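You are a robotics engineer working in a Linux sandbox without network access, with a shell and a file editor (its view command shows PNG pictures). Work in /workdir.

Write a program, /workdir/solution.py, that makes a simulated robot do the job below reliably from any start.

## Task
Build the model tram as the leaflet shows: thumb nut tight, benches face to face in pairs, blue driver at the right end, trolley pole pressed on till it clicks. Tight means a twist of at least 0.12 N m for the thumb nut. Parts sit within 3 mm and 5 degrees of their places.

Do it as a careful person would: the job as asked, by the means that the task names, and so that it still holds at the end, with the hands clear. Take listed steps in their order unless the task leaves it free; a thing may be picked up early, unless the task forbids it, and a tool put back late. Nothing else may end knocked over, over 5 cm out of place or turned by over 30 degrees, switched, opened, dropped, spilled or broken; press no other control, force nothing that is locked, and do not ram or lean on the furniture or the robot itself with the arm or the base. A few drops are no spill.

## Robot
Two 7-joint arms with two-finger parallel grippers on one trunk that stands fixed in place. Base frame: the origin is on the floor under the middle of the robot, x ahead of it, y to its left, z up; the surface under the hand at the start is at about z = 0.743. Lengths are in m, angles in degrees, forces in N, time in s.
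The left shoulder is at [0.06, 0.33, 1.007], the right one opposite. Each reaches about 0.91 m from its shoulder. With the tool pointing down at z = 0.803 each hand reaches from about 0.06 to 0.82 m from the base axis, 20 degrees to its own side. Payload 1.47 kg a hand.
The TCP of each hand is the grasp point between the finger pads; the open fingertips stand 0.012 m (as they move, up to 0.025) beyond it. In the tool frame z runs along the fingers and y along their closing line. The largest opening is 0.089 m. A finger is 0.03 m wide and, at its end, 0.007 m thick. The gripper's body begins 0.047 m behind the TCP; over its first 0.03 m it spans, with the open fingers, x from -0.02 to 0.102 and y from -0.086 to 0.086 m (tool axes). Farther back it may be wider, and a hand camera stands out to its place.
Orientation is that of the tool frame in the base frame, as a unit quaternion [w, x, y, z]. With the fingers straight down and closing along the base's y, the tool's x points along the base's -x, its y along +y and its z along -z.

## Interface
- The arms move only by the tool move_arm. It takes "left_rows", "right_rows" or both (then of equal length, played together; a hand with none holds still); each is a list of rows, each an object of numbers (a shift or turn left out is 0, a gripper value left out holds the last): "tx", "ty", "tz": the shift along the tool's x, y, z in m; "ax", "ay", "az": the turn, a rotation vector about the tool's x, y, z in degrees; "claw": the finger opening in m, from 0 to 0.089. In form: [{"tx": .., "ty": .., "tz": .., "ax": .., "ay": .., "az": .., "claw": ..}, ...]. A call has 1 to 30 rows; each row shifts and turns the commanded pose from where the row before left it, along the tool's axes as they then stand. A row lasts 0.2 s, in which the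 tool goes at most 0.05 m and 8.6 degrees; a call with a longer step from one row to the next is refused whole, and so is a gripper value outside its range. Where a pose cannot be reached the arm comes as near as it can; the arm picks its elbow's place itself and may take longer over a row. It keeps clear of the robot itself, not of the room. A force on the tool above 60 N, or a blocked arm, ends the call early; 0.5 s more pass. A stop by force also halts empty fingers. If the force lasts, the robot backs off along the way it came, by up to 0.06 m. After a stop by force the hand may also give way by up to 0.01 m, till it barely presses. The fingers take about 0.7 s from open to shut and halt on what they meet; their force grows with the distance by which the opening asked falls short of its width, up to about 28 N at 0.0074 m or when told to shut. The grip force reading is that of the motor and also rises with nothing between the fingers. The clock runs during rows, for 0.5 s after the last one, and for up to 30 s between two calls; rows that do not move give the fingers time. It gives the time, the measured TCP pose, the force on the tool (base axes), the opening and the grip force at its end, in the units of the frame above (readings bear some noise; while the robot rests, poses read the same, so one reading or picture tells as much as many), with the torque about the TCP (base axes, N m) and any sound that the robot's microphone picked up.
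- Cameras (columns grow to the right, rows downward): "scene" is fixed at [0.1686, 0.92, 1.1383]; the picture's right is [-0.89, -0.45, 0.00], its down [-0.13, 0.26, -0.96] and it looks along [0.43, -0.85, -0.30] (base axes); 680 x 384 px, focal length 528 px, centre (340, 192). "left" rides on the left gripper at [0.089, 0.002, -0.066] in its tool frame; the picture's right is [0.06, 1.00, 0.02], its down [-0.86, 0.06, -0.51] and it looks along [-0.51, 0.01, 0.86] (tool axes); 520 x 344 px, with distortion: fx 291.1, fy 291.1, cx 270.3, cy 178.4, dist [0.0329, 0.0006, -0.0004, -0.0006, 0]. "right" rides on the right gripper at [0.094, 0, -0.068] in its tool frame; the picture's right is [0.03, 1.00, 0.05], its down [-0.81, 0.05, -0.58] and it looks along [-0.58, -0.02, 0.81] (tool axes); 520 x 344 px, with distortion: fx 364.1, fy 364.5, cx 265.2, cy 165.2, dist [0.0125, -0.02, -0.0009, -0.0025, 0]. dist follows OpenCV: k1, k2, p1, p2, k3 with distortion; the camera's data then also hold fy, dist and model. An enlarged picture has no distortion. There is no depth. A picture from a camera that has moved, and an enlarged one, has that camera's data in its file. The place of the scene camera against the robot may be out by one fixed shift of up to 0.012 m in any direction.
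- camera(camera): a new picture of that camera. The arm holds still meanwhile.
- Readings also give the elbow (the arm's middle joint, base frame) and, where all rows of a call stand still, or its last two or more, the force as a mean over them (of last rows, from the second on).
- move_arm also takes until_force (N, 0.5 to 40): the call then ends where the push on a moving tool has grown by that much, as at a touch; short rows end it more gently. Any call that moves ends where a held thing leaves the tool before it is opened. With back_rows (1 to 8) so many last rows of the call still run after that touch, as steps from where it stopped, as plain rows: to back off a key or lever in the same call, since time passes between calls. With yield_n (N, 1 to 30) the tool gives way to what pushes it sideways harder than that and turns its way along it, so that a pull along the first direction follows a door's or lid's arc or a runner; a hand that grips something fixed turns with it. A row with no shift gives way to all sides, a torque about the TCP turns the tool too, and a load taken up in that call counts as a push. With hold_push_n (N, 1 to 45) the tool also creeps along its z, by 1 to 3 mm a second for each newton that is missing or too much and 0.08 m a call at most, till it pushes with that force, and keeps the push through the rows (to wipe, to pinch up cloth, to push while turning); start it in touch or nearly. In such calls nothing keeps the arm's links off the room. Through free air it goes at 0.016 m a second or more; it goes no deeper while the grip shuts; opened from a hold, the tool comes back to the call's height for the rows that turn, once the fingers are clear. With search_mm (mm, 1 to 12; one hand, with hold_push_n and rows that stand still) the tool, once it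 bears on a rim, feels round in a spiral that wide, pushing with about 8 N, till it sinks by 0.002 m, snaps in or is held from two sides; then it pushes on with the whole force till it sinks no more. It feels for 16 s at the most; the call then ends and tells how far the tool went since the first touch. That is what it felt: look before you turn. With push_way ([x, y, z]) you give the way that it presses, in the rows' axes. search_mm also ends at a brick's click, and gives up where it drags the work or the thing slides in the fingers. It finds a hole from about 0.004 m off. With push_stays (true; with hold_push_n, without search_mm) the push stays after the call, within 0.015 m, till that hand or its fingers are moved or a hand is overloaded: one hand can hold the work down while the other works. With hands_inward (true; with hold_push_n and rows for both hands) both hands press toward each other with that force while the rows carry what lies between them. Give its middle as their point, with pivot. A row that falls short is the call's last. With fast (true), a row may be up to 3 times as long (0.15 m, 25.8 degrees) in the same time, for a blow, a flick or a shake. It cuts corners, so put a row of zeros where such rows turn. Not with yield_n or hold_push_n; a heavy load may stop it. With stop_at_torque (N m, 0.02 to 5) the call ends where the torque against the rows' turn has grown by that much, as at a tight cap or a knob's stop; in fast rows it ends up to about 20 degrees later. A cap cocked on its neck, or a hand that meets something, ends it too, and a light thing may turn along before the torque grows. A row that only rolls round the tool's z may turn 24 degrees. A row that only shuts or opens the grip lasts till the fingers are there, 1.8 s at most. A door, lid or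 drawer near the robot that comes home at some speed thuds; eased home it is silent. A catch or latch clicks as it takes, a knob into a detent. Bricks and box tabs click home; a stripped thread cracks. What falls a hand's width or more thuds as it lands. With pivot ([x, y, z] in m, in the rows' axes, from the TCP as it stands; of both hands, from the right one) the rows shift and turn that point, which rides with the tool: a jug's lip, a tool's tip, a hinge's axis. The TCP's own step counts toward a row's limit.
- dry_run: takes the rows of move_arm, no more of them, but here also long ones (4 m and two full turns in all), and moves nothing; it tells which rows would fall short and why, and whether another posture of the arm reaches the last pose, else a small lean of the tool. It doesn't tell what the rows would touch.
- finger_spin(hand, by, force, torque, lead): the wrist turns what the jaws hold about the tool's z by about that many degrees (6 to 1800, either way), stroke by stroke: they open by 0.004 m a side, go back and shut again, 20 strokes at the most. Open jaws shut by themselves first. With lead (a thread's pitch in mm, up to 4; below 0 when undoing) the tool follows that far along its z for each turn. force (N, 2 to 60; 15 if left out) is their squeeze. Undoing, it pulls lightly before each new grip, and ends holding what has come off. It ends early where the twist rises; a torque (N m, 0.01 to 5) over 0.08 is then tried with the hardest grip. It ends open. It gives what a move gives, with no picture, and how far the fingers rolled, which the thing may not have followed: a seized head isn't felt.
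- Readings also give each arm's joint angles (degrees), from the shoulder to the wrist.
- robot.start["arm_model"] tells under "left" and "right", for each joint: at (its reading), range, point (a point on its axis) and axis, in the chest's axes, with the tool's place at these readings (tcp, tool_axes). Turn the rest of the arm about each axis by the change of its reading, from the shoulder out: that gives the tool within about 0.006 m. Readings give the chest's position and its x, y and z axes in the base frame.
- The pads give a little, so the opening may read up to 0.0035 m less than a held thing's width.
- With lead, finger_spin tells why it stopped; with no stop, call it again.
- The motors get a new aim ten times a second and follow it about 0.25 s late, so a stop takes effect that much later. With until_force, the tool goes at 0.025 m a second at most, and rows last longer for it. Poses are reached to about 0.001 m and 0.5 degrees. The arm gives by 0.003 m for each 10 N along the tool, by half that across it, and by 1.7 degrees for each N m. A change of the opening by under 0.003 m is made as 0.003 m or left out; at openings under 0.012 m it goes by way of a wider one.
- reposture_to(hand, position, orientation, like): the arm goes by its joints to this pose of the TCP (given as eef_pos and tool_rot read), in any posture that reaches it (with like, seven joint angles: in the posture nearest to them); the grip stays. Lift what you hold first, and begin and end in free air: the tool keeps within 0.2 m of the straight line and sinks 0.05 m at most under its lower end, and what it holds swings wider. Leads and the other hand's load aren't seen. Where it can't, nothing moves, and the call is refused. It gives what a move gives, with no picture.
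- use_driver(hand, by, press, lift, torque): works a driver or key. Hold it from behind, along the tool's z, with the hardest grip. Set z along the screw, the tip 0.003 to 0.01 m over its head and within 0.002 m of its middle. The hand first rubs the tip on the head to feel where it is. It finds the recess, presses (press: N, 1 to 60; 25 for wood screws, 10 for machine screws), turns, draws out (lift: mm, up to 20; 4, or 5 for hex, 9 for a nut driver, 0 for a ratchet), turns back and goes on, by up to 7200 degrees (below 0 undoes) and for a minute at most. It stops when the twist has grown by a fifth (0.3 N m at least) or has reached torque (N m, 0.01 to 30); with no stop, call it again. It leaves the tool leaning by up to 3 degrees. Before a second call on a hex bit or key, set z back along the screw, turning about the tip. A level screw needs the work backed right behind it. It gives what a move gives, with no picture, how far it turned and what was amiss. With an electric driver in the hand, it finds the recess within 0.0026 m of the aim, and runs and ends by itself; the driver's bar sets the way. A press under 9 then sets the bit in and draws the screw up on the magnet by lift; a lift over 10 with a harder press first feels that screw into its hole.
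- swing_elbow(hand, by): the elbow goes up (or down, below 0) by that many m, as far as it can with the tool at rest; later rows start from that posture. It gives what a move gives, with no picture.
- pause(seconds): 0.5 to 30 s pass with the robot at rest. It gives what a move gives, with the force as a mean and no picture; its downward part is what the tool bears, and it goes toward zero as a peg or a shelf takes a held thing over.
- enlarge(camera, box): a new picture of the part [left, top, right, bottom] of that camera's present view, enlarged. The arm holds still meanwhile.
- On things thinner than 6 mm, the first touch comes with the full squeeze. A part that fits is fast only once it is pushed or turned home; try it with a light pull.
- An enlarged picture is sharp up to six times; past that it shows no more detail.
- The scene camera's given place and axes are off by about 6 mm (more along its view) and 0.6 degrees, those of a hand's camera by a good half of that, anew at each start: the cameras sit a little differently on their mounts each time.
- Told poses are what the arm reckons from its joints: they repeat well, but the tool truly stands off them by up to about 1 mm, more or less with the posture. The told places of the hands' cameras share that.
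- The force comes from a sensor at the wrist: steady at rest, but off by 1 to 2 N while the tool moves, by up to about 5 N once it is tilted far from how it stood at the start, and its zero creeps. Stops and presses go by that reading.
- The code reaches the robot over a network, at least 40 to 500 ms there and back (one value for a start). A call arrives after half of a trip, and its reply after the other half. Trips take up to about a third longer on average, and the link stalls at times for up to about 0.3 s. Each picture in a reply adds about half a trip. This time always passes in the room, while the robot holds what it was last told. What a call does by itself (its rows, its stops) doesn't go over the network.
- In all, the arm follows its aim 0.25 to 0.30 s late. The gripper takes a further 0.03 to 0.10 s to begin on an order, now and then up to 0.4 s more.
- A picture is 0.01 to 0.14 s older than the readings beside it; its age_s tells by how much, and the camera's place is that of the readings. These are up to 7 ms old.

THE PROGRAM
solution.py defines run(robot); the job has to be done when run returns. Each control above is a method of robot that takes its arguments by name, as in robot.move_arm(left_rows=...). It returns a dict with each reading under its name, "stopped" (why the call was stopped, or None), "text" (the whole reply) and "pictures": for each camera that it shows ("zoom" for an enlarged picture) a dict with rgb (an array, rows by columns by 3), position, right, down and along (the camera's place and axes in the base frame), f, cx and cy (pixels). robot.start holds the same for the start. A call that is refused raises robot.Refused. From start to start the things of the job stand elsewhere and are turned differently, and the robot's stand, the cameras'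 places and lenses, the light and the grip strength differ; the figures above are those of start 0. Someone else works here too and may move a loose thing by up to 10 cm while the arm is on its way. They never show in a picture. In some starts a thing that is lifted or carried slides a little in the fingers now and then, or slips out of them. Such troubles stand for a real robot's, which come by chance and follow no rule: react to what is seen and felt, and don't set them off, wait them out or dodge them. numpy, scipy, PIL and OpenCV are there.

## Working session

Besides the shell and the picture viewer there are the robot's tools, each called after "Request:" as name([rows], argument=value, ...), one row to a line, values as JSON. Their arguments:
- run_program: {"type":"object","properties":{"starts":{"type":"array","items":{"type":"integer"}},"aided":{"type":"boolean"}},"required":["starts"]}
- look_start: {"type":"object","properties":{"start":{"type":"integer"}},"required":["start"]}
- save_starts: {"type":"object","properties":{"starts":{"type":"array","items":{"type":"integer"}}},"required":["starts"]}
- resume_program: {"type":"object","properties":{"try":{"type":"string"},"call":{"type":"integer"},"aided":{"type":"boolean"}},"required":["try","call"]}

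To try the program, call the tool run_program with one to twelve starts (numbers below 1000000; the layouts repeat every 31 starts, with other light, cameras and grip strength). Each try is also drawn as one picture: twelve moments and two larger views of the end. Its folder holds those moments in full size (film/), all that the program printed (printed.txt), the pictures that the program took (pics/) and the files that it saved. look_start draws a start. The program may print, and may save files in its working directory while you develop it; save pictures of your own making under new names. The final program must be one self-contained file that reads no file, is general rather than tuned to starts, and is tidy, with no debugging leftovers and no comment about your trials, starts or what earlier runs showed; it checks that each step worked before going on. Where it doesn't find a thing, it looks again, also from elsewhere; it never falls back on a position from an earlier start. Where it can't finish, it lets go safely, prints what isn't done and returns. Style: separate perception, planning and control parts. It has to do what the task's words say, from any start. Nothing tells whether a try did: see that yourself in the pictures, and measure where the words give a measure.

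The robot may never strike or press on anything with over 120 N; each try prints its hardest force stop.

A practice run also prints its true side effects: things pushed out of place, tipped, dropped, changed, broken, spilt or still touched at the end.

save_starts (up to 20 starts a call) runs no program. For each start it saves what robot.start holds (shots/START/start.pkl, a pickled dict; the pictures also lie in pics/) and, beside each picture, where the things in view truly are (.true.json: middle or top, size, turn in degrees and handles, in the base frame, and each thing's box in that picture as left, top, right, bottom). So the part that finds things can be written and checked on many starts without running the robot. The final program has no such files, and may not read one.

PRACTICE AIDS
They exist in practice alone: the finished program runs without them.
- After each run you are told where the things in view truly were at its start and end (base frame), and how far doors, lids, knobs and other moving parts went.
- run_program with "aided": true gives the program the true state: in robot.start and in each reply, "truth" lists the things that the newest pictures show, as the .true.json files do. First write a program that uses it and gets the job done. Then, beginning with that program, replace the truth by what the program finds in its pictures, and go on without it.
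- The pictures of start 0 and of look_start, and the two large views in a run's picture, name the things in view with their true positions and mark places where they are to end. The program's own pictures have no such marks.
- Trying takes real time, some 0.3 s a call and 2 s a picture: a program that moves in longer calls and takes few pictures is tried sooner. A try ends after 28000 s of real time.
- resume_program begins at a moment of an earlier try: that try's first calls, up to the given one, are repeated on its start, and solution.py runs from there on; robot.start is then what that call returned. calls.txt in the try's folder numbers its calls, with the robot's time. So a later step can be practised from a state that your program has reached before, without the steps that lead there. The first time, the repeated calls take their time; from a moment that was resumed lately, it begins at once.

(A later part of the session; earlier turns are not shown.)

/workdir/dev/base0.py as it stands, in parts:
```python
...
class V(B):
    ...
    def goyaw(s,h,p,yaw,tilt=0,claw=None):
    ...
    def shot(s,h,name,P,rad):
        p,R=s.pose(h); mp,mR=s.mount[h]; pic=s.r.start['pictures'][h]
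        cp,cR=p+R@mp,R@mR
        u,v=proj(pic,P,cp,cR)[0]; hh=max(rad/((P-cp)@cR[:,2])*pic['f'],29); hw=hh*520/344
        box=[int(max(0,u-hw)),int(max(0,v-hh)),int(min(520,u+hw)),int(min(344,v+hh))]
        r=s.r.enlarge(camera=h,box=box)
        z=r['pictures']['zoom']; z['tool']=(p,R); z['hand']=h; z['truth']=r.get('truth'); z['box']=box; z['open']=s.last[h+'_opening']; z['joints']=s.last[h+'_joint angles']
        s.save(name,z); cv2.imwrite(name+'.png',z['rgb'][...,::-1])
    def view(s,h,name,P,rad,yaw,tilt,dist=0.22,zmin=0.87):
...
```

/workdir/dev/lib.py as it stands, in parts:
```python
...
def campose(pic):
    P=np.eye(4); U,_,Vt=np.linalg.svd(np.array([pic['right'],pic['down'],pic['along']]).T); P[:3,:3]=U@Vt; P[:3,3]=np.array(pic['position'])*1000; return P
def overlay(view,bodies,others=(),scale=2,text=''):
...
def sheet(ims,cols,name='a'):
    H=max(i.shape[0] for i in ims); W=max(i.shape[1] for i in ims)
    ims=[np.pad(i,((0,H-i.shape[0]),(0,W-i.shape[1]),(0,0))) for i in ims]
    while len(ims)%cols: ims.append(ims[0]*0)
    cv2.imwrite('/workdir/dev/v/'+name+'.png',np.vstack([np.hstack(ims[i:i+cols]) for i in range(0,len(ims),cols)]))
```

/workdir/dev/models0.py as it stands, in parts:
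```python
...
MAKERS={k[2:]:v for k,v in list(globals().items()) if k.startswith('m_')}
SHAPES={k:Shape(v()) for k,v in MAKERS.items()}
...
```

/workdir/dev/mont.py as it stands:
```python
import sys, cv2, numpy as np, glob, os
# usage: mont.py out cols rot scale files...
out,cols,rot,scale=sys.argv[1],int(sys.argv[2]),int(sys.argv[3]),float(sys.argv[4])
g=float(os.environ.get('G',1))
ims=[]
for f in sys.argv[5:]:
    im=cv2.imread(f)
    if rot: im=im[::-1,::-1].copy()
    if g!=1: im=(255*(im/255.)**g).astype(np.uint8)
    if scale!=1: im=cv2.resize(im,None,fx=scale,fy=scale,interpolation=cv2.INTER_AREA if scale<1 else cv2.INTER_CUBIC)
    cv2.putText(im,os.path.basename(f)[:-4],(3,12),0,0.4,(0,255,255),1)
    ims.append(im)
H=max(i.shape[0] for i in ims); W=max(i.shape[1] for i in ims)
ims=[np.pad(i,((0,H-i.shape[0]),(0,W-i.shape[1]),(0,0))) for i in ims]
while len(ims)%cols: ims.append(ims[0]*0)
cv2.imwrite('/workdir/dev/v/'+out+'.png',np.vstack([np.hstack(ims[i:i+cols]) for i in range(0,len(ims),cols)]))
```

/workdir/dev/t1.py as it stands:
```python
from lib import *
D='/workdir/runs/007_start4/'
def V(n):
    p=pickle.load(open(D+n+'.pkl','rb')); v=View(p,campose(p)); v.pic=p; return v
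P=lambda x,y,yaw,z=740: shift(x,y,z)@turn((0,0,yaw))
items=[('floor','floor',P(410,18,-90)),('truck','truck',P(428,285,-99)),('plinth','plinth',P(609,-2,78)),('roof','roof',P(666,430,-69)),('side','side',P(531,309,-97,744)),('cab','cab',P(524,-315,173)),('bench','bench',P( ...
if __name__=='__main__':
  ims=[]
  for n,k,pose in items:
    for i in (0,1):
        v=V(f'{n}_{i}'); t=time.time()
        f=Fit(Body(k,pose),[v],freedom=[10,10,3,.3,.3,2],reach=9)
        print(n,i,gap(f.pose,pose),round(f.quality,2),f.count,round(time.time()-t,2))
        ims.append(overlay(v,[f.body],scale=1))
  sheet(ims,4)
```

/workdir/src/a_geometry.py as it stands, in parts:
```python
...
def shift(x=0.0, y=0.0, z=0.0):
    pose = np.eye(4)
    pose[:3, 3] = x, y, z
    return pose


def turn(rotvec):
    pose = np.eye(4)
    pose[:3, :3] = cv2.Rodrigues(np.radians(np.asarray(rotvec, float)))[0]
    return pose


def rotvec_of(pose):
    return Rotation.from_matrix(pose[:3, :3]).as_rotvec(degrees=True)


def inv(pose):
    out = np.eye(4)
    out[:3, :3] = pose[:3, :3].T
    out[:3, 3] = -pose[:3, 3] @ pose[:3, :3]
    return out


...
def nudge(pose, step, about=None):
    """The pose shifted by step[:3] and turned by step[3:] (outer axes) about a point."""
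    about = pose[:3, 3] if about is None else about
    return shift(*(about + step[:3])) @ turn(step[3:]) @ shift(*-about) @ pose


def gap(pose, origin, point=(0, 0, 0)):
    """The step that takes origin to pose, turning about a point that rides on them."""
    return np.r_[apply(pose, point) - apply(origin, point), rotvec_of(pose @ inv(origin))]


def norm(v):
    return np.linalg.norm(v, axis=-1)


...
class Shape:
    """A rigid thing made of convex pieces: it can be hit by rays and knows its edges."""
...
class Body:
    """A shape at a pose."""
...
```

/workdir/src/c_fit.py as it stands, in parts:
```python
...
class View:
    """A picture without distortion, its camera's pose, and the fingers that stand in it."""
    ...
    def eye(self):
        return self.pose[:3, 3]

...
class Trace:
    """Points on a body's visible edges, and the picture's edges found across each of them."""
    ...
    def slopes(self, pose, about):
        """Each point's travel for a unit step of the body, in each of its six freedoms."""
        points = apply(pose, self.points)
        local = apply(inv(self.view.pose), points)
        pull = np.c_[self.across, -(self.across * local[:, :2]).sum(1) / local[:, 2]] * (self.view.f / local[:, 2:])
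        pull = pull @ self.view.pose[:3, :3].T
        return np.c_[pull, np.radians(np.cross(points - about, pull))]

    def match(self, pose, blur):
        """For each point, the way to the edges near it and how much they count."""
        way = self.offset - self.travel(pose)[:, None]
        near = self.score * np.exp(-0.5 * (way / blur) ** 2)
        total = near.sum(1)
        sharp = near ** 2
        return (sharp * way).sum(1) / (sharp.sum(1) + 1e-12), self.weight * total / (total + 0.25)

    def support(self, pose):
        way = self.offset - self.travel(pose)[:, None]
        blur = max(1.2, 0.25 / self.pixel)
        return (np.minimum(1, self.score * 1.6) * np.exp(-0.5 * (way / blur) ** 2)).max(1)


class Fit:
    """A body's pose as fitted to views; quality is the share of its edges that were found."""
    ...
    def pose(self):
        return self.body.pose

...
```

View /workdir/dev/v/a.png

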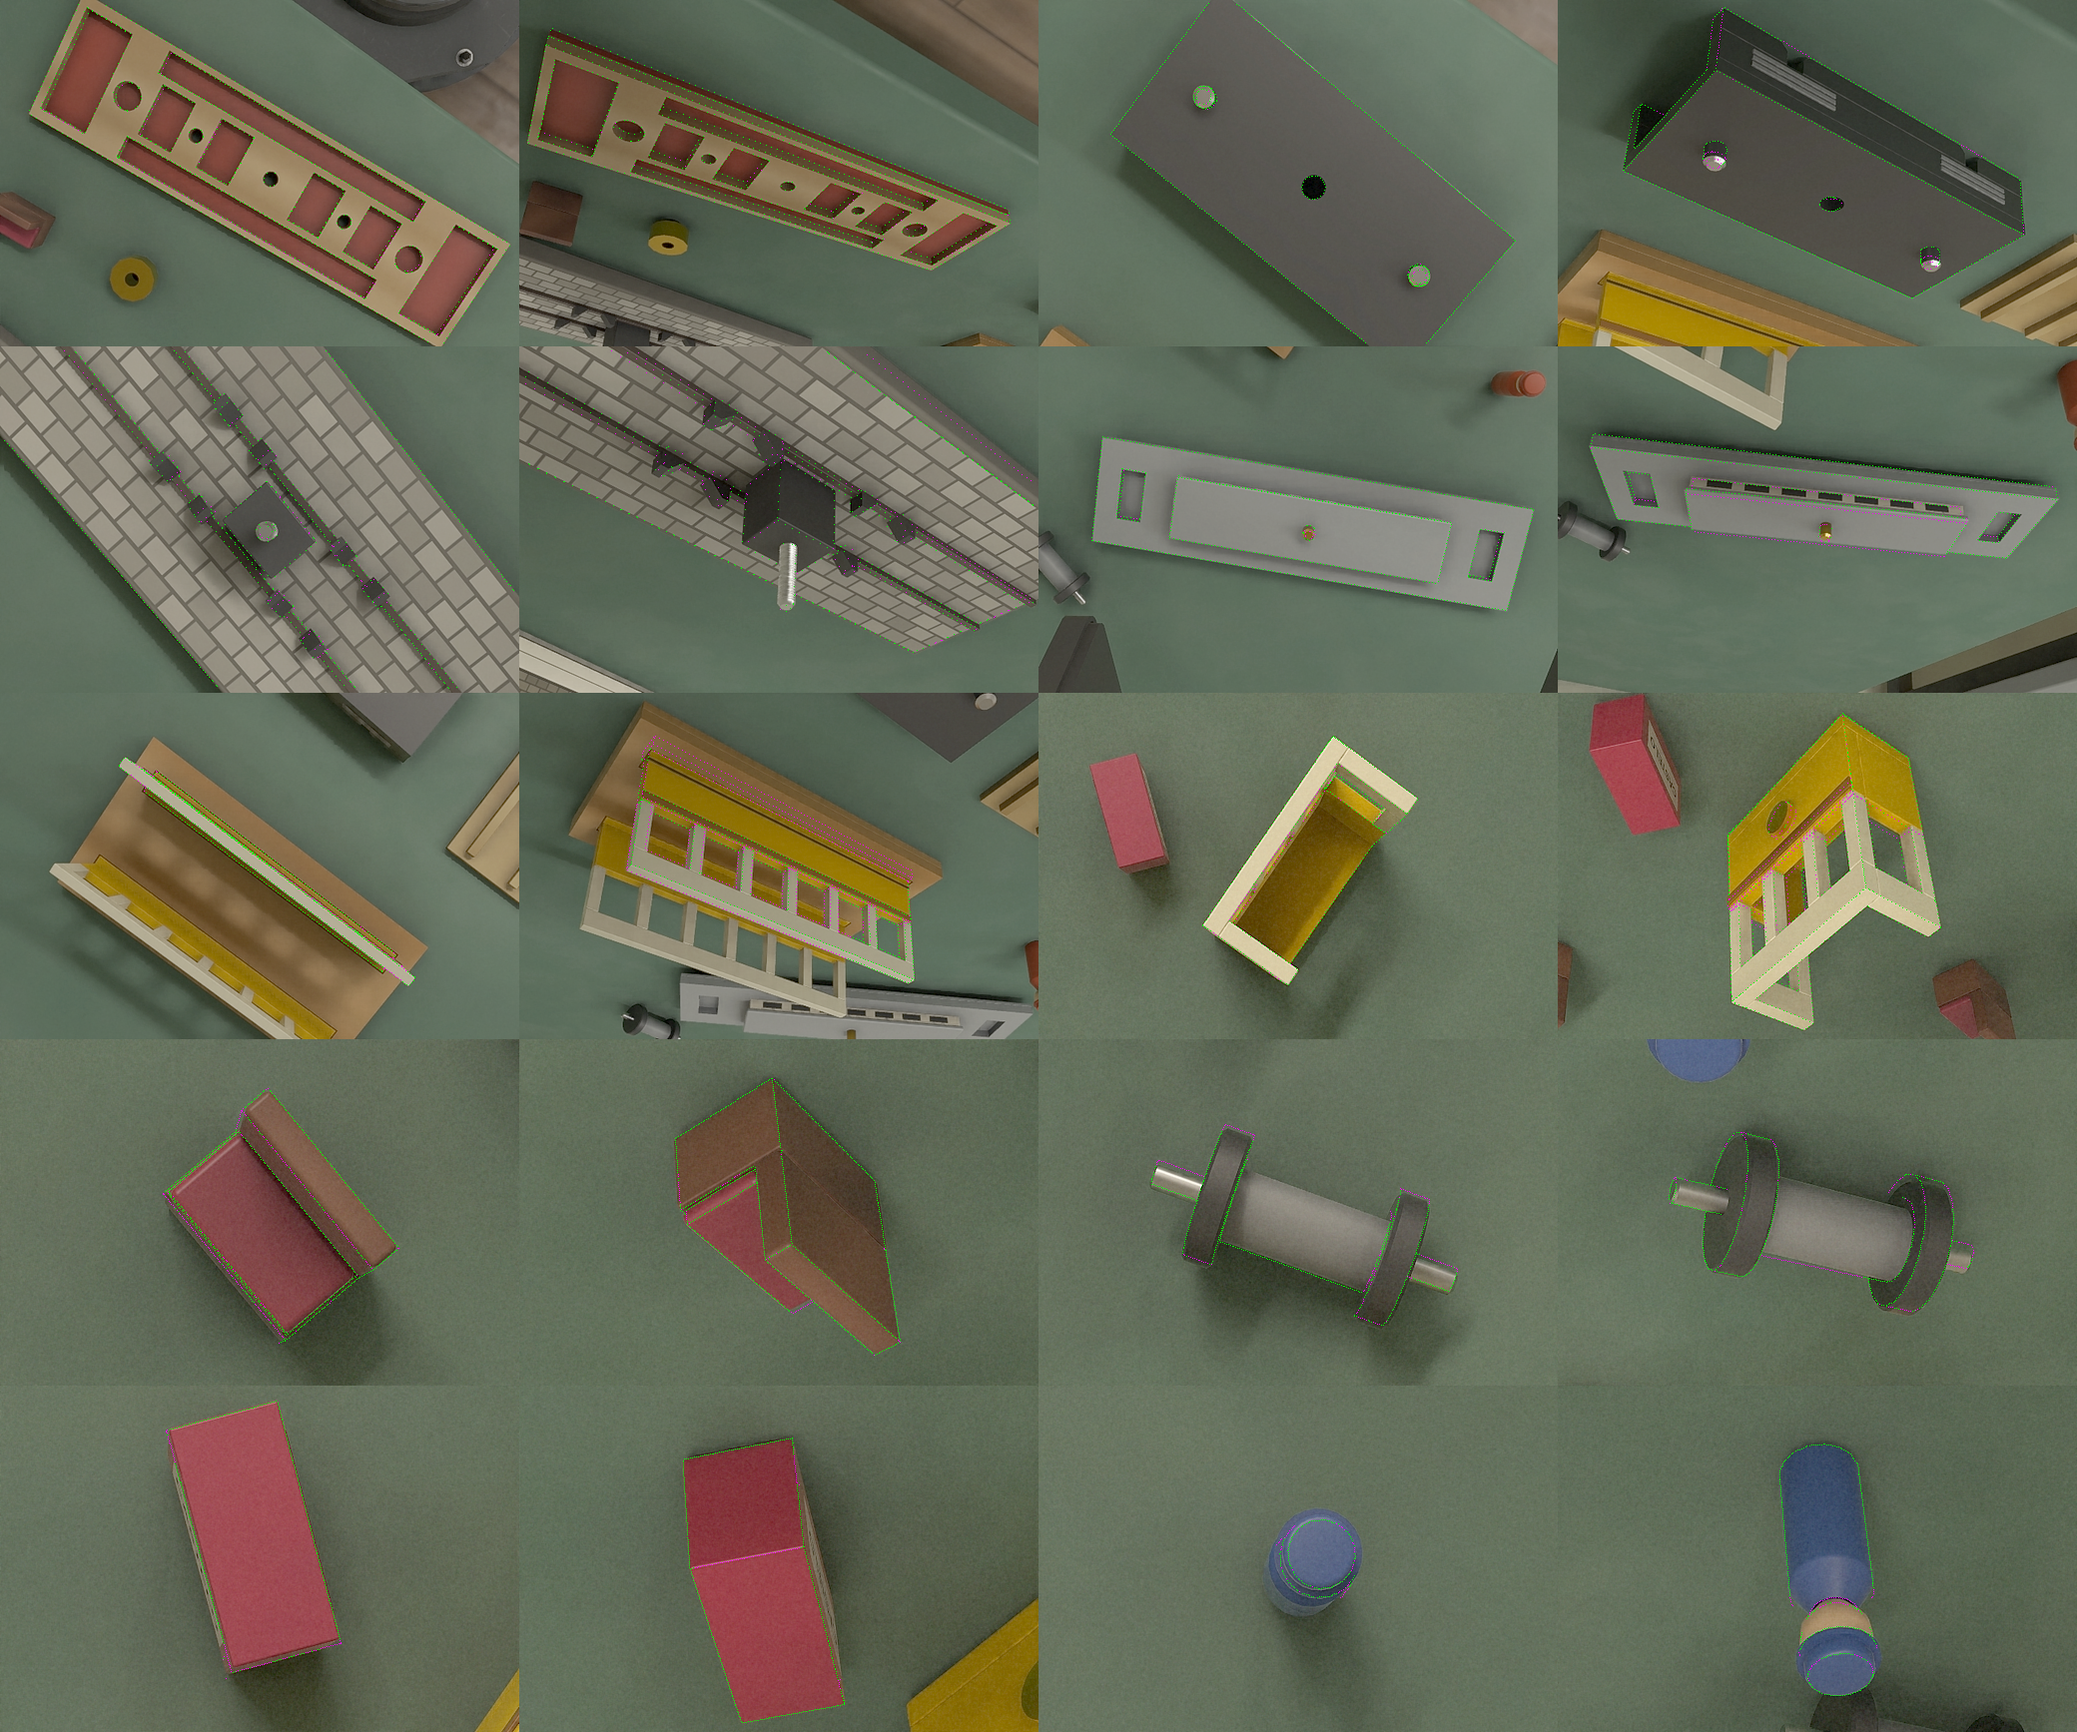

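```bash
cd /workdir/dev; cat > ba.py <<'E'
from lib import *
import inspect
def bundle(objs, fixed={}, iters=(2,2,1.5,1,1,.7,.7,.5,.5), corr=None, vsig=(.3,.06), psig=1.5, csig=(5,1)):
    """objs: list of dict(kind,pose,views(list of View with .told,.hand),free(6),others)"""
    par={}
    for o in objs:
        k=o['kind']
        par[k]={n:float(p.default) for n,p in inspect.signature(MAKERS[k]).parameters.items() if not isinstance(p.default,str)}
    p0={k:dict(v) for k,v in par.items()}
    views=list({id(v):v for o in objs for v in o['views']}.values())
    corr=corr or {}
    for v in views: corr.setdefault(v.hand,np.zeros(6)); v.err=np.zeros(6)
    idx={};n=0
    def add(key,m):
        nonlocal n; idx[key]=slice(n,n+m); n+=m
    for h in corr: add(h,6)
    for v in views: add(id(v),6)
    for o in objs: add(id(o),6); o['p0']=o['pose']
    names={k:[a for a in par[k] if a not in fixed.get(k,'').split()] if fixed.get(k)!='*' else [] for k in par}
    for k in par: add('s'+k,len(names[k]))
    def setviews():
        for v in views:
            c=corr[v.hand]; v.pose=nudge(v.told@shift(*c[:3])@turn(c[3:]),v.err)
    for blur in iters:
      for rep in range(2):
        setviews()
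        H=np.zeros((n,n)); g=np.zeros(n)
        def prior(key,val,sig):
            i=np.arange(n)[idx[key]]; H[i,i]+=1/np.asarray(sig,float)**2; g[i]-=val/np.asarray(sig,float)**2
        for h in corr: prior(h,corr[h],np.repeat(csig,3))
        for v in views: prior(id(v),v.err,np.repeat(vsig,3))
        dV={}
        for k in par:
            SHAPES[k]=Shape(MAKERS[k](**par[k]))
            verts=lambda p: np.vstack([s.points for s in sorted(MAKERS[k](**p),key=lambda s:s.paint is None)])
            dV[k]=np.array([(verts({**par[k],a:par[k][a]+.01})-verts(par[k]))/.01 for a in names[k]]).reshape(-1,len(SHAPES[k].vertices),3)
            prior('s'+k,np.array([par[k][a]-p0[k][a] for a in names[k]]),psig)
        for o in objs:
            b=Body(o['kind'],o['pose']); prior(id(o),gap(o['pose'],o['p0']),o['free']); o['q']=[]
            oth=[Body(x['kind'],x['pose']) for x in objs if x is not o and x.get('scene')==o.get('scene') and norm(x['pose'][:3,3]-o['pose'][:3,3])<150]
            for v in o['views']:
                t=Trace(v,b,oth,max(2*blur,1.3))
                if len(t.points)<12: continue
                way,w=t.match(b.pose,max(1,.5*blur/t.pixel)); w=w*min(1,200/len(w))/max(.7,.08/t.pixel)**2
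                o['q'].append(round(float(t.support(b.pose).mean()),2))
                J=np.zeros((len(w),n)); s=t.slopes(b.pose,b.pose[:3,3]); J[:,idx[id(o)]]=s
                c=-t.slopes(b.pose,v.eye); J[:,idx[id(v)]]=c; J[:,idx[v.hand]]=c@np.kron(np.eye(2),v.pose[:3,:3])
                a_,b_,sh=t.source.T; d=dV[o['kind']]
                dp=d[:,a_.astype(int)]*(1-sh)[:,None]+d[:,b_.astype(int)]*sh[:,None]
                J[:,idx['s'+o['kind']]]=((dp@b.pose[:3,:3].T)*s[:,:3]).sum(2).T
                H+=J.T@(J*w[:,None]); g+=J.T@(way*w)
        x=np.linalg.solve(H,g)
        for h in corr: corr[h]=corr[h]+x[idx[h]]
        for v in views: v.err=v.err+x[idx[id(v)]]
        for o in objs: o['pose']=nudge(o['pose'],x[idx[id(o)]])
        for k in par:
            for a,d in zip(names[k],x[idx['s'+k]]): par[k][a]+=d
    setviews(); sd=np.sqrt(np.diag(np.linalg.inv(H)))
    for h in corr: print(h,corr[h],sd[idx[h]])
    print('view err rms',np.sqrt(np.mean([v.err**2 for v in views],0)))
    for o in objs: print(o['kind'],o['pose'][:3,3],rotvec_of(o['pose']),o['q'])
    for k in par:
        SHAPES[k]=Shape(MAKERS[k](**par[k]))
        if names[k]: print(k,' '.join(f'{a}={par[k][a]:.2f}'+('?' if s>.3 else '') for a,s in zip(names[k],sd[idx['s'+k]])))
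    return corr,par
def load(path,hand=None):
    p=pickle.load(open(path,'rb')); v=View(p,campose(p)); v.pic=p; v.told=v.pose; v.hand=hand or p['hand']; v.name=os.path.basename(path)[:-4]; return v
P=lambda x,y,yaw,z: shift(x,y,z)@turn((0,0,yaw))
E
cat > t2.py <<'E'
from ba import *
from t1 import items
D='/workdir/runs/007_start4/'
objs=[dict(kind=k,pose=pose,views=[load(f) for f in sorted(glob.glob(D+n+'_?.pkl'))],free=[1,1,.3,.01,.01,1]) for n,k,pose in items]
sv=objs[4]['views']
objs+=[dict(kind='side',pose=P(575,304,83,744),views=sv,free=[1,1,.3,.01,.01,1]),dict(kind='rack',pose=P(553,306.5,83,740),views=sv,free=[1,1,.3,.01,.01,1])]
# start the mounts from single fits
corr={}
for h,ks in (('left',('floor','truck')),('right',('cab','bench'))):
    obs=[]
    for o in objs:
        if o['kind'] in ks:
            for v in o['views']:
                f=Fit(Body(o['kind'],o['pose']),[v],freedom=[10,10,3,.3,.3,2],reach=9)
                if f.quality>.6: obs.append((v,o,f)); print(v.name,gap(f.pose,o['pose']))
    res=lambda c: np.concatenate([gap(v.told@shift(*c[:3])@turn(c[3:])@inv(v.told)@f.pose,o['pose'])[:3] for v,o,f in obs]+[c/np.repeat([4,.3],3)])
    corr[h]=least_squares(res,np.zeros(6),loss='soft_l1').x
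print(corr)
corr,par=bundle(objs,fixed={'plinth':'L H','side':'L H','cab':'H W','roof':'L','truck':'L'},corr=corr)
pickle.dump(corr,open('corr4.pkl','wb'))
B=[Body(o['kind'],o['pose']) for o in objs]
sheet([overlay(o['views'][j],B,scale=2) for o,j in ((objs[1],1),(objs[2],1),(objs[3],1),(objs[4],1))],2)
E
python3 t2.py
```

```text
floor_0 [-0.17  5.89 -0.4   0.17 -0.03  0.43]
floor_1 [-0.24  4.58  1.98  0.01 -0.01  0.62]
floor_3 [-0.2  -4.7   0.67  0.1   0.08  0.6 ]
floor_4 [5.01 0.43 2.44 0.26 0.02 0.81]
truck_0 [ 0.97  6.78 -1.41  0.15  0.04 -0.16]
truck_1 [ 2.08  5.51  0.56  0.58 -0.11  0.53]
truck_2 [-4.2   1.71  0.27  0.33  0.3  -0.08]
truck_3 [-0.12 -4.71 -0.57 -0.23  0.2   0.04]
truck_4 [ 6.32 -0.75 -0.54  0.01 -0.43  0.05]
cab_0 [ 1.29 -1.6   2.53 -0.41  0.11 -0.7 ]
cab_1 [ 1.21 -0.77  1.75 -0.52 -0.29 -1.44]
cab_2 [-0.27 -0.96  1.69 -0.05  0.4  -0.51]
cab_3 [-0.43 -0.35  1.32  0.52  0.13 -1.32]
cab_4 [ 0.08  1.15  1.84  0.29 -0.59 -0.65]
bench_0 [ 1.71 -0.88  3.53 -0.48  0.2  -0.45]
bench_1 [ 2.07 -3.58 -0.74 -0.71  0.39 -1.01]
bench_2 [-1.79 -1.83 -1.52 -0.48  0.29 -0.39]
bench_3 [-2.95  4.37 -2.4   0.01 -0.08 -0.74]
bench_4 [ 1.1   2.89  0.52  0.1  -0.13 -0.41]
{'left': array([-4.  , -1.88, -1.49,  0.09, -0.09, -0.  ]), 'right': array([-0.81, -1.55, -0.67,  0.02, -0.  ,  0.  ])}
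left [-2.4  -2.9  -0.92 -0.   -0.38 -0.04] [0.21 0.15 0.12 0.02 0.05 0.04]
right [-2.33 -0.13  1.5   0.49  0.4   0.01] [0.2  0.16 0.23 0.03 0.06 0.05]
view err rms [0.24 0.25 0.45 0.06 0.05 0.05]
floor [410.1   18.28 739.98] [  0.     0.   -89.57] [0.84, 0.94, 0.58, 0.75, 0.93]
truck [428.82 285.56 739.93] [  0.01   0.   -99.18] [0.7, 0.94, 0.91, 0.89, 0.94]
plinth [610.25  -2.6  741.18] [ 0.    0.01 78.01] [0.86, 0.8, 0.83, 0.73]
roof [666.22 430.36 739.96] [  0.     0.   -69.16] [0.94, 0.85, 0.89, 0.8, 0.93]
side [531.3  309.4  743.65] [  0.    -0.   -96.63] [0.69, 0.8, 0.72, 0.77, 0.82]
cab [ 523.99 -315.24  739.69] [ -0.01  -0.01 172.38] [0.78, 0.81, 0.89, 0.81, 0.83]
bench [ 614.11 -361.38  740.53] [  -0.     -0.   -112.48] [0.87, 0.88, 0.83, 0.81, 0.89]
wheelset [ 481.37 -237.83  740.01] [-0.   -0.   98.25] [0.83, 0.86, 0.88, 0.85, 0.86]
box [ 477.83 -320.64  740.71] [  -0.      0.01 -137.7 ] [0.82, 0.77, 0.95, 0.73, 0.97]
driver [ 435.64 -195.06  740.22] [0.   0.   0.76] [0.81, 0.91, 0.93, 0.83, 0.91]
side [575.14 304.37 743.73] [-0.   -0.   83.37] [0.77, 0.92, 0.77, 0.81, 0.91]
rack [553.24 306.9  740.12] [-0.   -0.   83.35] [0.85, 0.96, 0.78, 0.79, 0.94]
floor h1=2.89 h2=7.89 b1=24.08 b2=53.91 bx=16.86 by=24.90 fx=73.96 fd=12.80 cx=94.91 cw=22.69 cl=48.82 sy=21.06 sw=10.71 sl=132.52 px=38.95 pd=6.30 hd=6.65? W=58.13
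truck h=19.94 t=0.01 w=5.46 px=39.01 pd=5.96 H=24.96 W=50.01 hd=6.91 ph=24.92 pt=5.98
plinth h=10.57 ry=15.10 rw=2.56 rh=12.22 bx=25.93 by=19.61 bh=38.31 pd=5.62 W=109.48 wx=32.16 c0=5.17 c1=10.89 c2=14.02 ch=21.34 cw=6.12
roof z0=3.80? z1=12.68? W=56.14 px=93.92 pw=12.68 pl=26.70 pz=7.56? cl=135.72 cw=29.14 z2=19.95? tl=139.27 tw=32.31 z3=22.18? sd=5.55 H=30.71?
side t=3.96 h=26.84 top=48.24 pw=4.79 pitch=21.17 s0=22.84 s1=26.65 oy=-0.99 fw=9.88 fh=4.78
cab t=3.82 h=26.57 top=48.02 fl=4.08 D=21.97 mx=8.07 mw=3.85 s0=22.17 s1=25.55 lz=14.91 ld=9.05 ll=1.84
bench h=12.65 c=14.00 t=3.85 H=27.94 D=15.84 W=23.77 cw=22.95 cd=7.89
wheelset d=21.25 w0=12.56 w1=17.56 a=12.17 p=3.66 L=51.47
box a=12.17 b=26.04 c=15.74 lw=20.14 l0=5.20 l1=14.33
driver d=12.07 h=22.10 nd=5.39 nh=27.13 hd=10.38 hz=32.35 cd=11.91 c0=35.46 c1=38.66 ct=9.21
rack a=150.19 b=76.26 h=8.80
```

View /workdir/dev/v/a.png

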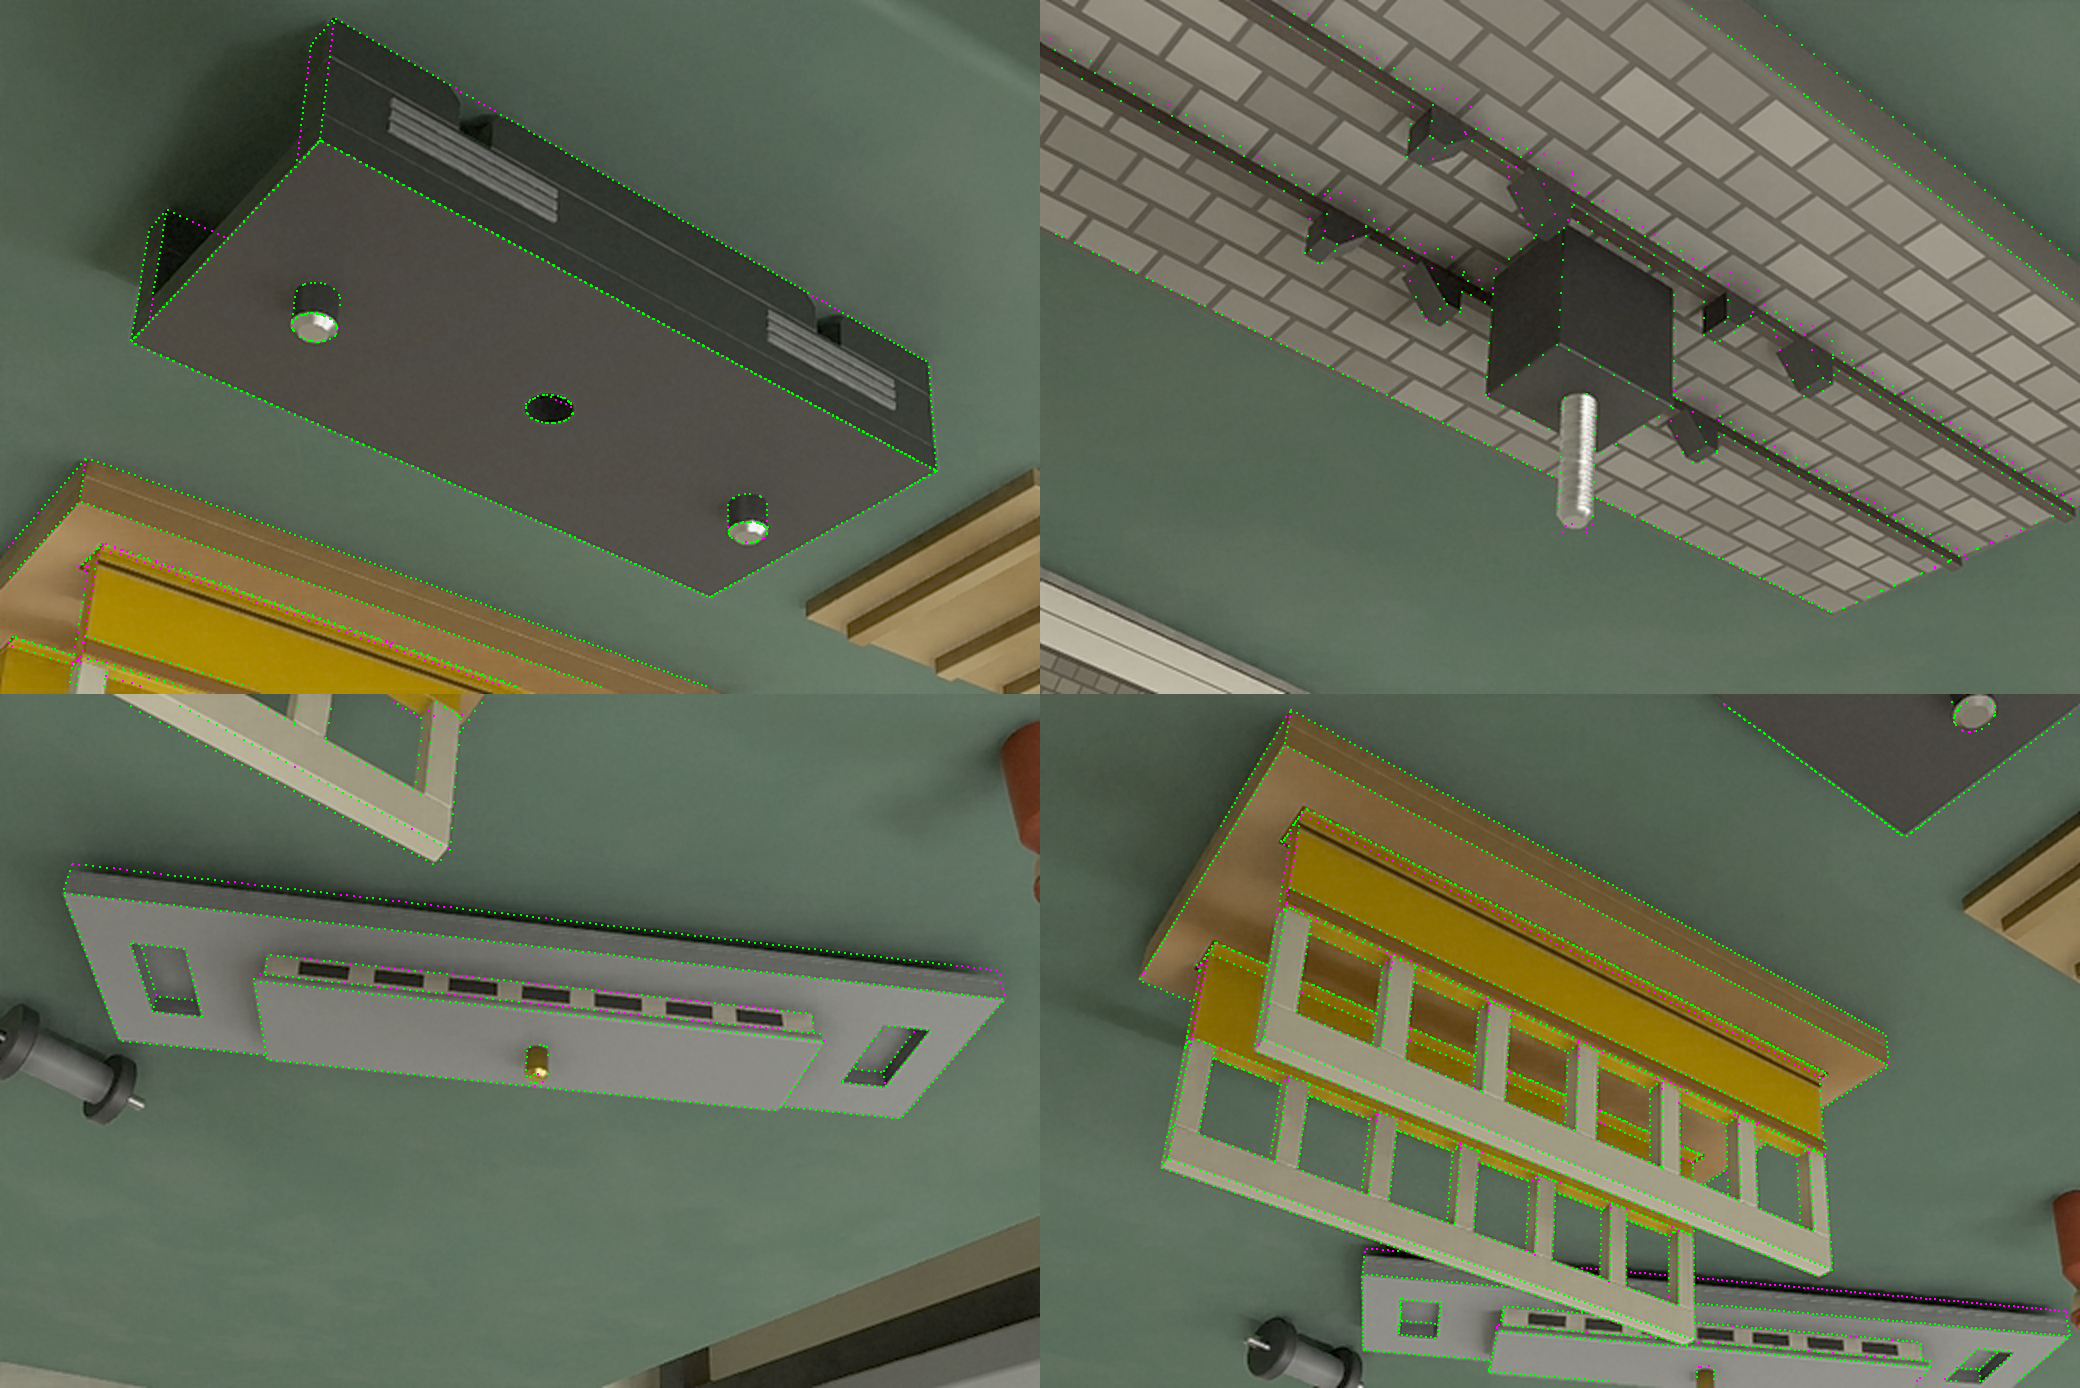

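```bash
cd /workdir; cat dev/base0.py > solution.py; cat >> solution.py <<'E'
def run(robot):
    b=V(robot); T=robot.start['truth']; log=open('log.txt','w')
    def show(r,h='left',tag=''):
        b.last=r
        print(tag,r['time_s'],r[h+'_eef_pos'],r[h+'_ft_force'],r[h+'_ft_torque'],r[h+'_opening'],r[h+'_grip_force'],r[h+'_joint angles'],r['stopped'],file=log)
    b.goyaw('left',[0.5,0.1,0.88],90)
    rec=[]
    for ax,d,n in (('tx',.0002,15),('tx',-.0002,15),('ty',.0002,12),('ty',-.0002,12),('tz',.0005,10),('tz',-.0005,10)):
        for i in range(n):
            r=robot.move_arm(left_rows=[{ax:d}]); rec.append((ax,d,r['left_eef_pos'],r['left_joint angles']))
    pickle.dump(rec,open('steps.pkl','wb'))
    # gripper seen by the other hand
    b.goyaw('left',[0.45,0.13,0.98],90)
    b.goyaw('right',[0.45,-0.15,0.98],-90,50)
    for o in (0.089,0.05,0.024,0.0):
        show(robot.move_arm(left_rows=[{'claw':o}],right_rows=[{'claw':0.089}]),tag='open')
        b.shot('right',f'grip_a{int(o*1000)}',[0.45,0.13,1.03],.1)
        b.shot('right',f'grip_b{int(o*1000)}',[0.45,0.13,0.985],.04)
        b.shot('left',f'own_{int(o*1000)}',[0.45,0.13,0.97],.04)
    b.goyaw('left',[0.45,0.13,0.98],180)
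    b.shot('right','grip_c',[0.48,0.13,1.06],.12)
    b.shot('right','grip_d',[0.45,0.13,0.985],.04)
    # roof
    b.goyaw('left',[0.666,0.4304,0.86],111,claw=0.07)
    b.goyaw('left',[0.666,0.4304,0.767],111)
    show(robot.move_arm(left_rows=[{'claw':0.04}]),tag='roof')
    b.goyaw('left',[0.666,0.4304,0.9],111); show(robot.pause(seconds=1),tag='lifted')
    b.goyaw('left',[0.45,0.15,1.05],90,40)
    b.goyaw('left',[0.45,0.15,1.05],90,75)
    b.shot('right','roofu_0',[0.45,0.13,1.04],.12)
    b.shot('right','roofu_1',[0.45,0.15,0.96],.04)
    b.goyaw('left',[0.45,0.15,1.05],150,75)
    b.shot('right','roofu_2',[0.47,0.14,1.04],.12)
    b.shot('right','roofu_3',[0.45,0.15,0.96],.04)
    b.goyaw('left',[0.45,0.15,1.05],111,0)
    b.goyaw('right',[0.4,-0.4,1.0],-90,0)
    b.goyaw('left',[0.666,0.4304,0.86],111)
    b.goyaw('left',[0.666,0.4304,0.768],111)
    show(robot.move_arm(left_rows=[{'claw':0.07}]),tag='roof')
    b.goyaw('left',[0.666,0.4304,0.9],111)
    # plinth
    b.goyaw('left',[0.6095,-0.0025,0.9],78,claw=0.04)
    b.goyaw('left',[0.6095,-0.0025,0.789],78)
    show(robot.move_arm(left_rows=[{'claw':0.0}]),tag='plinth')
    b.goyaw('left',[0.6095,-0.0025,0.794],78); show(robot.pause(seconds=1),tag='lifted')
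    if abs(b.last['left_ft_force'][2])<9:
        b.goyaw('left',[0.6095,-0.0025,0.88],78); show(robot.pause(seconds=1),tag='lifted')
        b.goyaw('left',[0.565,0.07,0.88],270)
        b.goyaw('left',[0.565,0.07,0.79],270)
    show(robot.move_arm(left_rows=[{'claw':0.04}]),tag='plinth')
    b.goyaw('left',[0.565,0.07,0.9],270,claw=0.089)
    for k,(yaw,tilt) in enumerate(((300,-30),(0,-35),(0,20),(60,-30),(100,-20))):
        b.view('left',f'plinth_{k}',[.565,.07,.77],.04,yaw,tilt)
        b.shot('left',f'plinthw_{k}',[.565,.07,.76],.09)
E
```

```text
(no output)
```

Request:
run_program(starts=[4], aided=true)

```text
start 4: the program crashed; ended at 68 s after 79 calls; force stops 0; side effects: none; picture: runs/008_start4/film.png
truly, at the start (base frame, m): cobbled plinth middle [0.609, -0.002, 0.772], turned 78.0 degrees; wheelset middle [0.758, 0.323, 0.751], turned 158.0 degrees; wheelset middle [0.481, -0.238, 0.751], turned 98.0 degrees; tram truck middle [0.428, 0.285, 0.753], turned -99.0 degrees; tram floor middle [0.41, 0.018, 0.744], turned -90.0 degrees; tram bench middle [0.371, -0.391, 0.754], turned -167.0 degrees; tram bench middle [0.486, -0.074, 0.754], turned -1.0 degrees; tram bench middle [0.614, -0.362, 0.754], turned -112.0 degrees; tram bench middle [0.478, -0.412, 0.754], turned 168.0 degrees; driver figure middle [0.436, -0.196, 0.76], turned 121.0 degrees; passenger figure middle [0.554, 0.479, 0.76], turned 165.0 degrees; tram side middle [0.531, 0.309, 0.772], turned -97.0 degrees; tram side middle [0.575, 0.304, 0.772], turned 83.0 degrees; tram cab middle [0.524, -0.315, 0.768], turned 173.0 degrees; tram cab middle [0.681, -0.192, 0.768], turned 55.0 degrees; tram roof middle [0.666, 0.43, 0.755], turned -69.0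 degrees
truly, at the end (base frame, m): cobbled plinth middle [0.609, -0.002, 0.772], turned 78.0 degrees; wheelset middle [0.758, 0.323, 0.751], turned 158.0 degrees; wheelset middle [0.481, -0.238, 0.751], turned 98.0 degrees; tram truck middle [0.428, 0.285, 0.753], turned -99.0 degrees; tram floor middle [0.41, 0.018, 0.744], turned -90.0 degrees; tram bench middle [0.371, -0.391, 0.754], turned -167.0 degrees; tram bench middle [0.486, -0.074, 0.754], turned -1.0 degrees; tram bench middle [0.614, -0.362, 0.754], turned -112.0 degrees; tram bench middle [0.478, -0.412, 0.754], turned 168.0 degrees; driver figure middle [0.436, -0.196, 0.76], turned 121.0 degrees; passenger figure middle [0.554, 0.479, 0.76], turned 165.0 degrees; tram side middle [0.531, 0.309, 0.772], turned -97.0 degrees; tram side middle [0.575, 0.304, 0.772], turned 83.0 degrees; tram cab middle [0.524, -0.315, 0.768], turned 173.0 degrees; tram cab middle [0.681, -0.192, 0.768], turned 55.0 degrees; tram roof middle [0.666, 0.43, 0.755], turned -69.0 degrees
Traceback (most recent call last):
  File "solution.py", line 99, in run
    b.shot('right',f'grip_a{int(o*1000)}',[0.45,0.13,1.03],.1)
    ~~~~~~^^^^^^^^^^^^^^^^^^^^^^^^^^^^^^^^^^^^^^^^^^^^^^^^^^^^
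  File "solution.py", line 72, in shot
    r=s.r.enlarge(camera=h,box=box)
Refused: -122 is not a number from 0 to 344
```

```bash
cd /workdir; D=runs/$(ls runs | tail -1); cat $D/log.txt; python3 -c "
import pickle,numpy as np
r=pickle.load(open('$D/steps.pkl','rb'))
c=np.array([500.,100,880])
for ax,d,p,j in r[:54]:
    c+=d*1000*{'tx':np.array([0,-1,0]),'ty':np.array([-1,0,0]),'tz':np.array([0,0,-1])}[ax]
    print(*np.round(c-[500,100,880],1)[:2],'|',*np.round(np.array(p)*1000-[500,100,880],1),'|',*j)
"; G=0.5 python3 dev/mont.py a 4 0 1 $D/grip_a{89,24}.png $D/grip_b{50,0}.png $D/grip_[cd].png $D/own_{24,0}.png $D/roofu*.png
```

```text
open 67.9 [0.4497, 0.1299, 0.9795] [-0.1, -0.1, -0.4] [0.02, -0.02, 0.01] 0.0888 0.1 [44.8, -6.6, -16.8, 121.8, -2.3, 64.6, -61.2] None
0.0 -0.2 | 0.2 -0.3 0.3 | 44.8 11.5 -17.9 118.4 4.3 50.8 -65.7
0.0 -0.4 | 0.2 -0.3 0.4 | 44.8 11.5 -17.9 118.4 4.3 50.8 -65.7
0.0 -0.6 | 0.2 -0.3 0.3 | 44.8 11.5 -17.9 118.4 4.3 50.8 -65.7
0.0 -0.8 | 0.0 -1.6 0.5 | 44.8 11.6 -17.8 118.3 4.4 50.8 -65.6
0.0 -1.0 | 0.1 -1.5 0.4 | 44.8 11.6 -17.8 118.3 4.4 50.8 -65.6
0.0 -1.2 | 0.0 -1.5 0.4 | 44.8 11.6 -17.8 118.3 4.4 50.8 -65.6
0.0 -1.4 | 0.1 -1.5 0.4 | 44.8 11.6 -17.8 118.3 4.4 50.8 -65.6
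0.0 -1.6 | 0.0 -1.5 0.4 | 44.8 11.6 -17.8 118.3 4.4 50.8 -65.6
0.0 -1.8 | 0.3 -2.5 0.4 | 44.9 11.7 -17.7 118.2 4.4 50.8 -65.6
0.0 -2.0 | 0.3 -2.4 0.3 | 44.9 11.7 -17.8 118.2 4.4 50.8 -65.6
0.0 -2.2 | 0.3 -2.4 0.3 | 44.9 11.7 -17.8 118.2 4.4 50.8 -65.6
0.0 -2.4 | 0.3 -2.4 0.3 | 44.9 11.7 -17.8 118.2 4.4 50.8 -65.6
0.0 -2.6 | 0.3 -2.4 0.3 | 44.9 11.7 -17.8 118.2 4.4 50.8 -65.6
0.0 -2.8 | 0.4 -3.5 0.6 | 44.9 11.8 -17.7 118.0 4.4 50.9 -65.5
0.0 -3.0 | 0.5 -3.3 0.5 | 44.9 11.8 -17.7 118.0 4.4 50.9 -65.5
0.0 -2.8 | 0.5 -3.4 0.6 | 44.9 11.8 -17.7 118.0 4.4 50.9 -65.5
0.0 -2.6 | 0.5 -3.4 0.6 | 44.9 11.8 -17.7 118.0 4.4 50.9 -65.5
0.0 -2.4 | 0.4 -2.4 0.3 | 44.8 11.7 -17.7 118.2 4.4 50.8 -65.5
0.0 -2.2 | 0.3 -2.6 0.2 | 44.9 11.7 -17.7 118.2 4.4 50.8 -65.5
0.0 -2.0 | 0.3 -2.6 0.2 | 44.9 11.7 -17.7 118.2 4.4 50.8 -65.5
0.0 -1.8 | 0.3 -2.6 0.2 | 44.9 11.7 -17.7 118.2 4.4 50.8 -65.5
0.0 -1.6 | 0.0 -1.3 0.1 | 44.8 11.6 -17.8 118.3 4.3 50.8 -65.6
0.0 -1.4 | 0.0 -1.5 0.1 | 44.8 11.6 -17.8 118.3 4.3 50.8 -65.6
0.0 -1.2 | 0.0 -1.4 0.1 | 44.8 11.6 -17.8 118.3 4.3 50.8 -65.6
0.0 -1.0 | 0.0 -1.4 0.1 | 44.8 11.6 -17.8 118.3 4.3 50.8 -65.6
0.0 -0.8 | 0.0 -1.4 0.1 | 44.8 11.6 -17.8 118.3 4.3 50.8 -65.6
0.0 -0.6 | -0.1 -0.3 0.3 | 44.7 11.5 -17.8 118.5 4.3 50.7 -65.7
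0.0 -0.4 | -0.1 -0.4 0.3 | 44.7 11.5 -17.8 118.5 4.3 50.7 -65.7
0.0 -0.2 | -0.1 -0.4 0.3 | 44.8 11.5 -17.8 118.5 4.3 50.7 -65.7
0.0 0.0 | -0.1 -0.4 0.3 | 44.7 11.5 -17.8 118.5 4.3 50.7 -65.7
-0.2 0.0 | -0.1 -0.4 0.3 | 44.7 11.5 -17.8 118.5 4.3 50.7 -65.7
-0.4 0.0 | -0.1 -0.4 0.3 | 44.7 11.5 -17.8 118.5 4.3 50.7 -65.7
-0.6 0.0 | -0.1 -0.4 0.3 | 44.7 11.5 -17.8 118.5 4.3 50.7 -65.7
-0.8 0.0 | -1.1 -0.7 0.2 | 44.8 11.3 -17.8 118.7 4.2 50.7 -65.6
-1.0 0.0 | -1.0 -0.5 0.1 | 44.8 11.3 -17.8 118.7 4.3 50.7 -65.6
-1.2 0.0 | -1.0 -0.5 0.1 | 44.8 11.3 -17.8 118.7 4.3 50.7 -65.6
-1.4 0.0 | -1.0 -0.5 0.1 | 44.8 11.3 -17.8 118.7 4.3 50.7 -65.6
-1.6 0.0 | -1.9 -0.6 -0.1 | 44.8 11.2 -17.7 118.9 4.2 50.6 -65.5
-1.8 0.0 | -1.9 -0.5 -0.1 | 44.8 11.2 -17.7 118.9 4.2 50.6 -65.5
-2.0 0.0 | -1.9 -0.5 -0.1 | 44.8 11.2 -17.7 118.9 4.2 50.6 -65.5
-2.2 0.0 | -1.9 -0.5 -0.1 | 44.8 11.2 -17.7 118.9 4.2 50.6 -65.5
-2.4 0.0 | -1.9 -0.5 -0.1 | 44.8 11.2 -17.7 118.9 4.2 50.6 -65.5
-2.2 0.0 | -1.9 -0.5 -0.1 | 44.8 11.2 -17.7 118.9 4.2 50.6 -65.5
-2.0 0.0 | -1.9 -0.5 -0.1 | 44.8 11.2 -17.7 118.9 4.2 50.6 -65.5
-1.8 0.0 | -1.9 -0.5 -0.1 | 44.8 11.2 -17.7 118.9 4.2 50.6 -65.5
-1.6 0.0 | -1.9 -0.5 -0.1 | 44.8 11.2 -17.7 118.9 4.2 50.6 -65.5
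-1.4 0.0 | -1.9 -0.5 -0.1 | 44.8 11.2 -17.7 118.9 4.2 50.6 -65.5
-1.2 0.0 | -0.8 -0.4 0.1 | 44.7 11.3 -17.7 118.7 4.3 50.7 -65.6
-1.0 0.0 | -0.8 -0.5 0.1 | 44.8 11.3 -17.7 118.7 4.2 50.7 -65.6
-0.8 0.0 | -0.8 -0.5 0.1 | 44.8 11.3 -17.7 118.7 4.2 50.7 -65.6
-0.6 0.0 | -0.8 -0.4 0.1 | 44.8 11.3 -17.7 118.7 4.2 50.7 -65.6
-0.4 0.0 | -0.8 -0.5 0.1 | 44.8 11.3 -17.7 118.7 4.2 50.7 -65.6
-0.2 0.0 | 0.0 -0.1 -0.1 | 44.7 11.5 -17.8 118.5 4.3 50.7 -65.7
0.0 0.0 | 0.0 -0.1 -0.1 | 44.7 11.5 -17.8 118.5 4.3 50.7 -65.7[ WARN:0@0.008] global loadsave.cpp:275 findDecoder imread_('runs/008_start4/grip_a89.png'): can't open/read file: check file path/integrity
Traceback (most recent call last):
  File "/workdir/dev/mont.py", line 9, in <module>
    if g!=1: im=(255*(im/255.)**g).astype(np.uint8)
                      ~~^~~~~
TypeError: unsupported operand type(s) for /: 'NoneType' and 'float'
```

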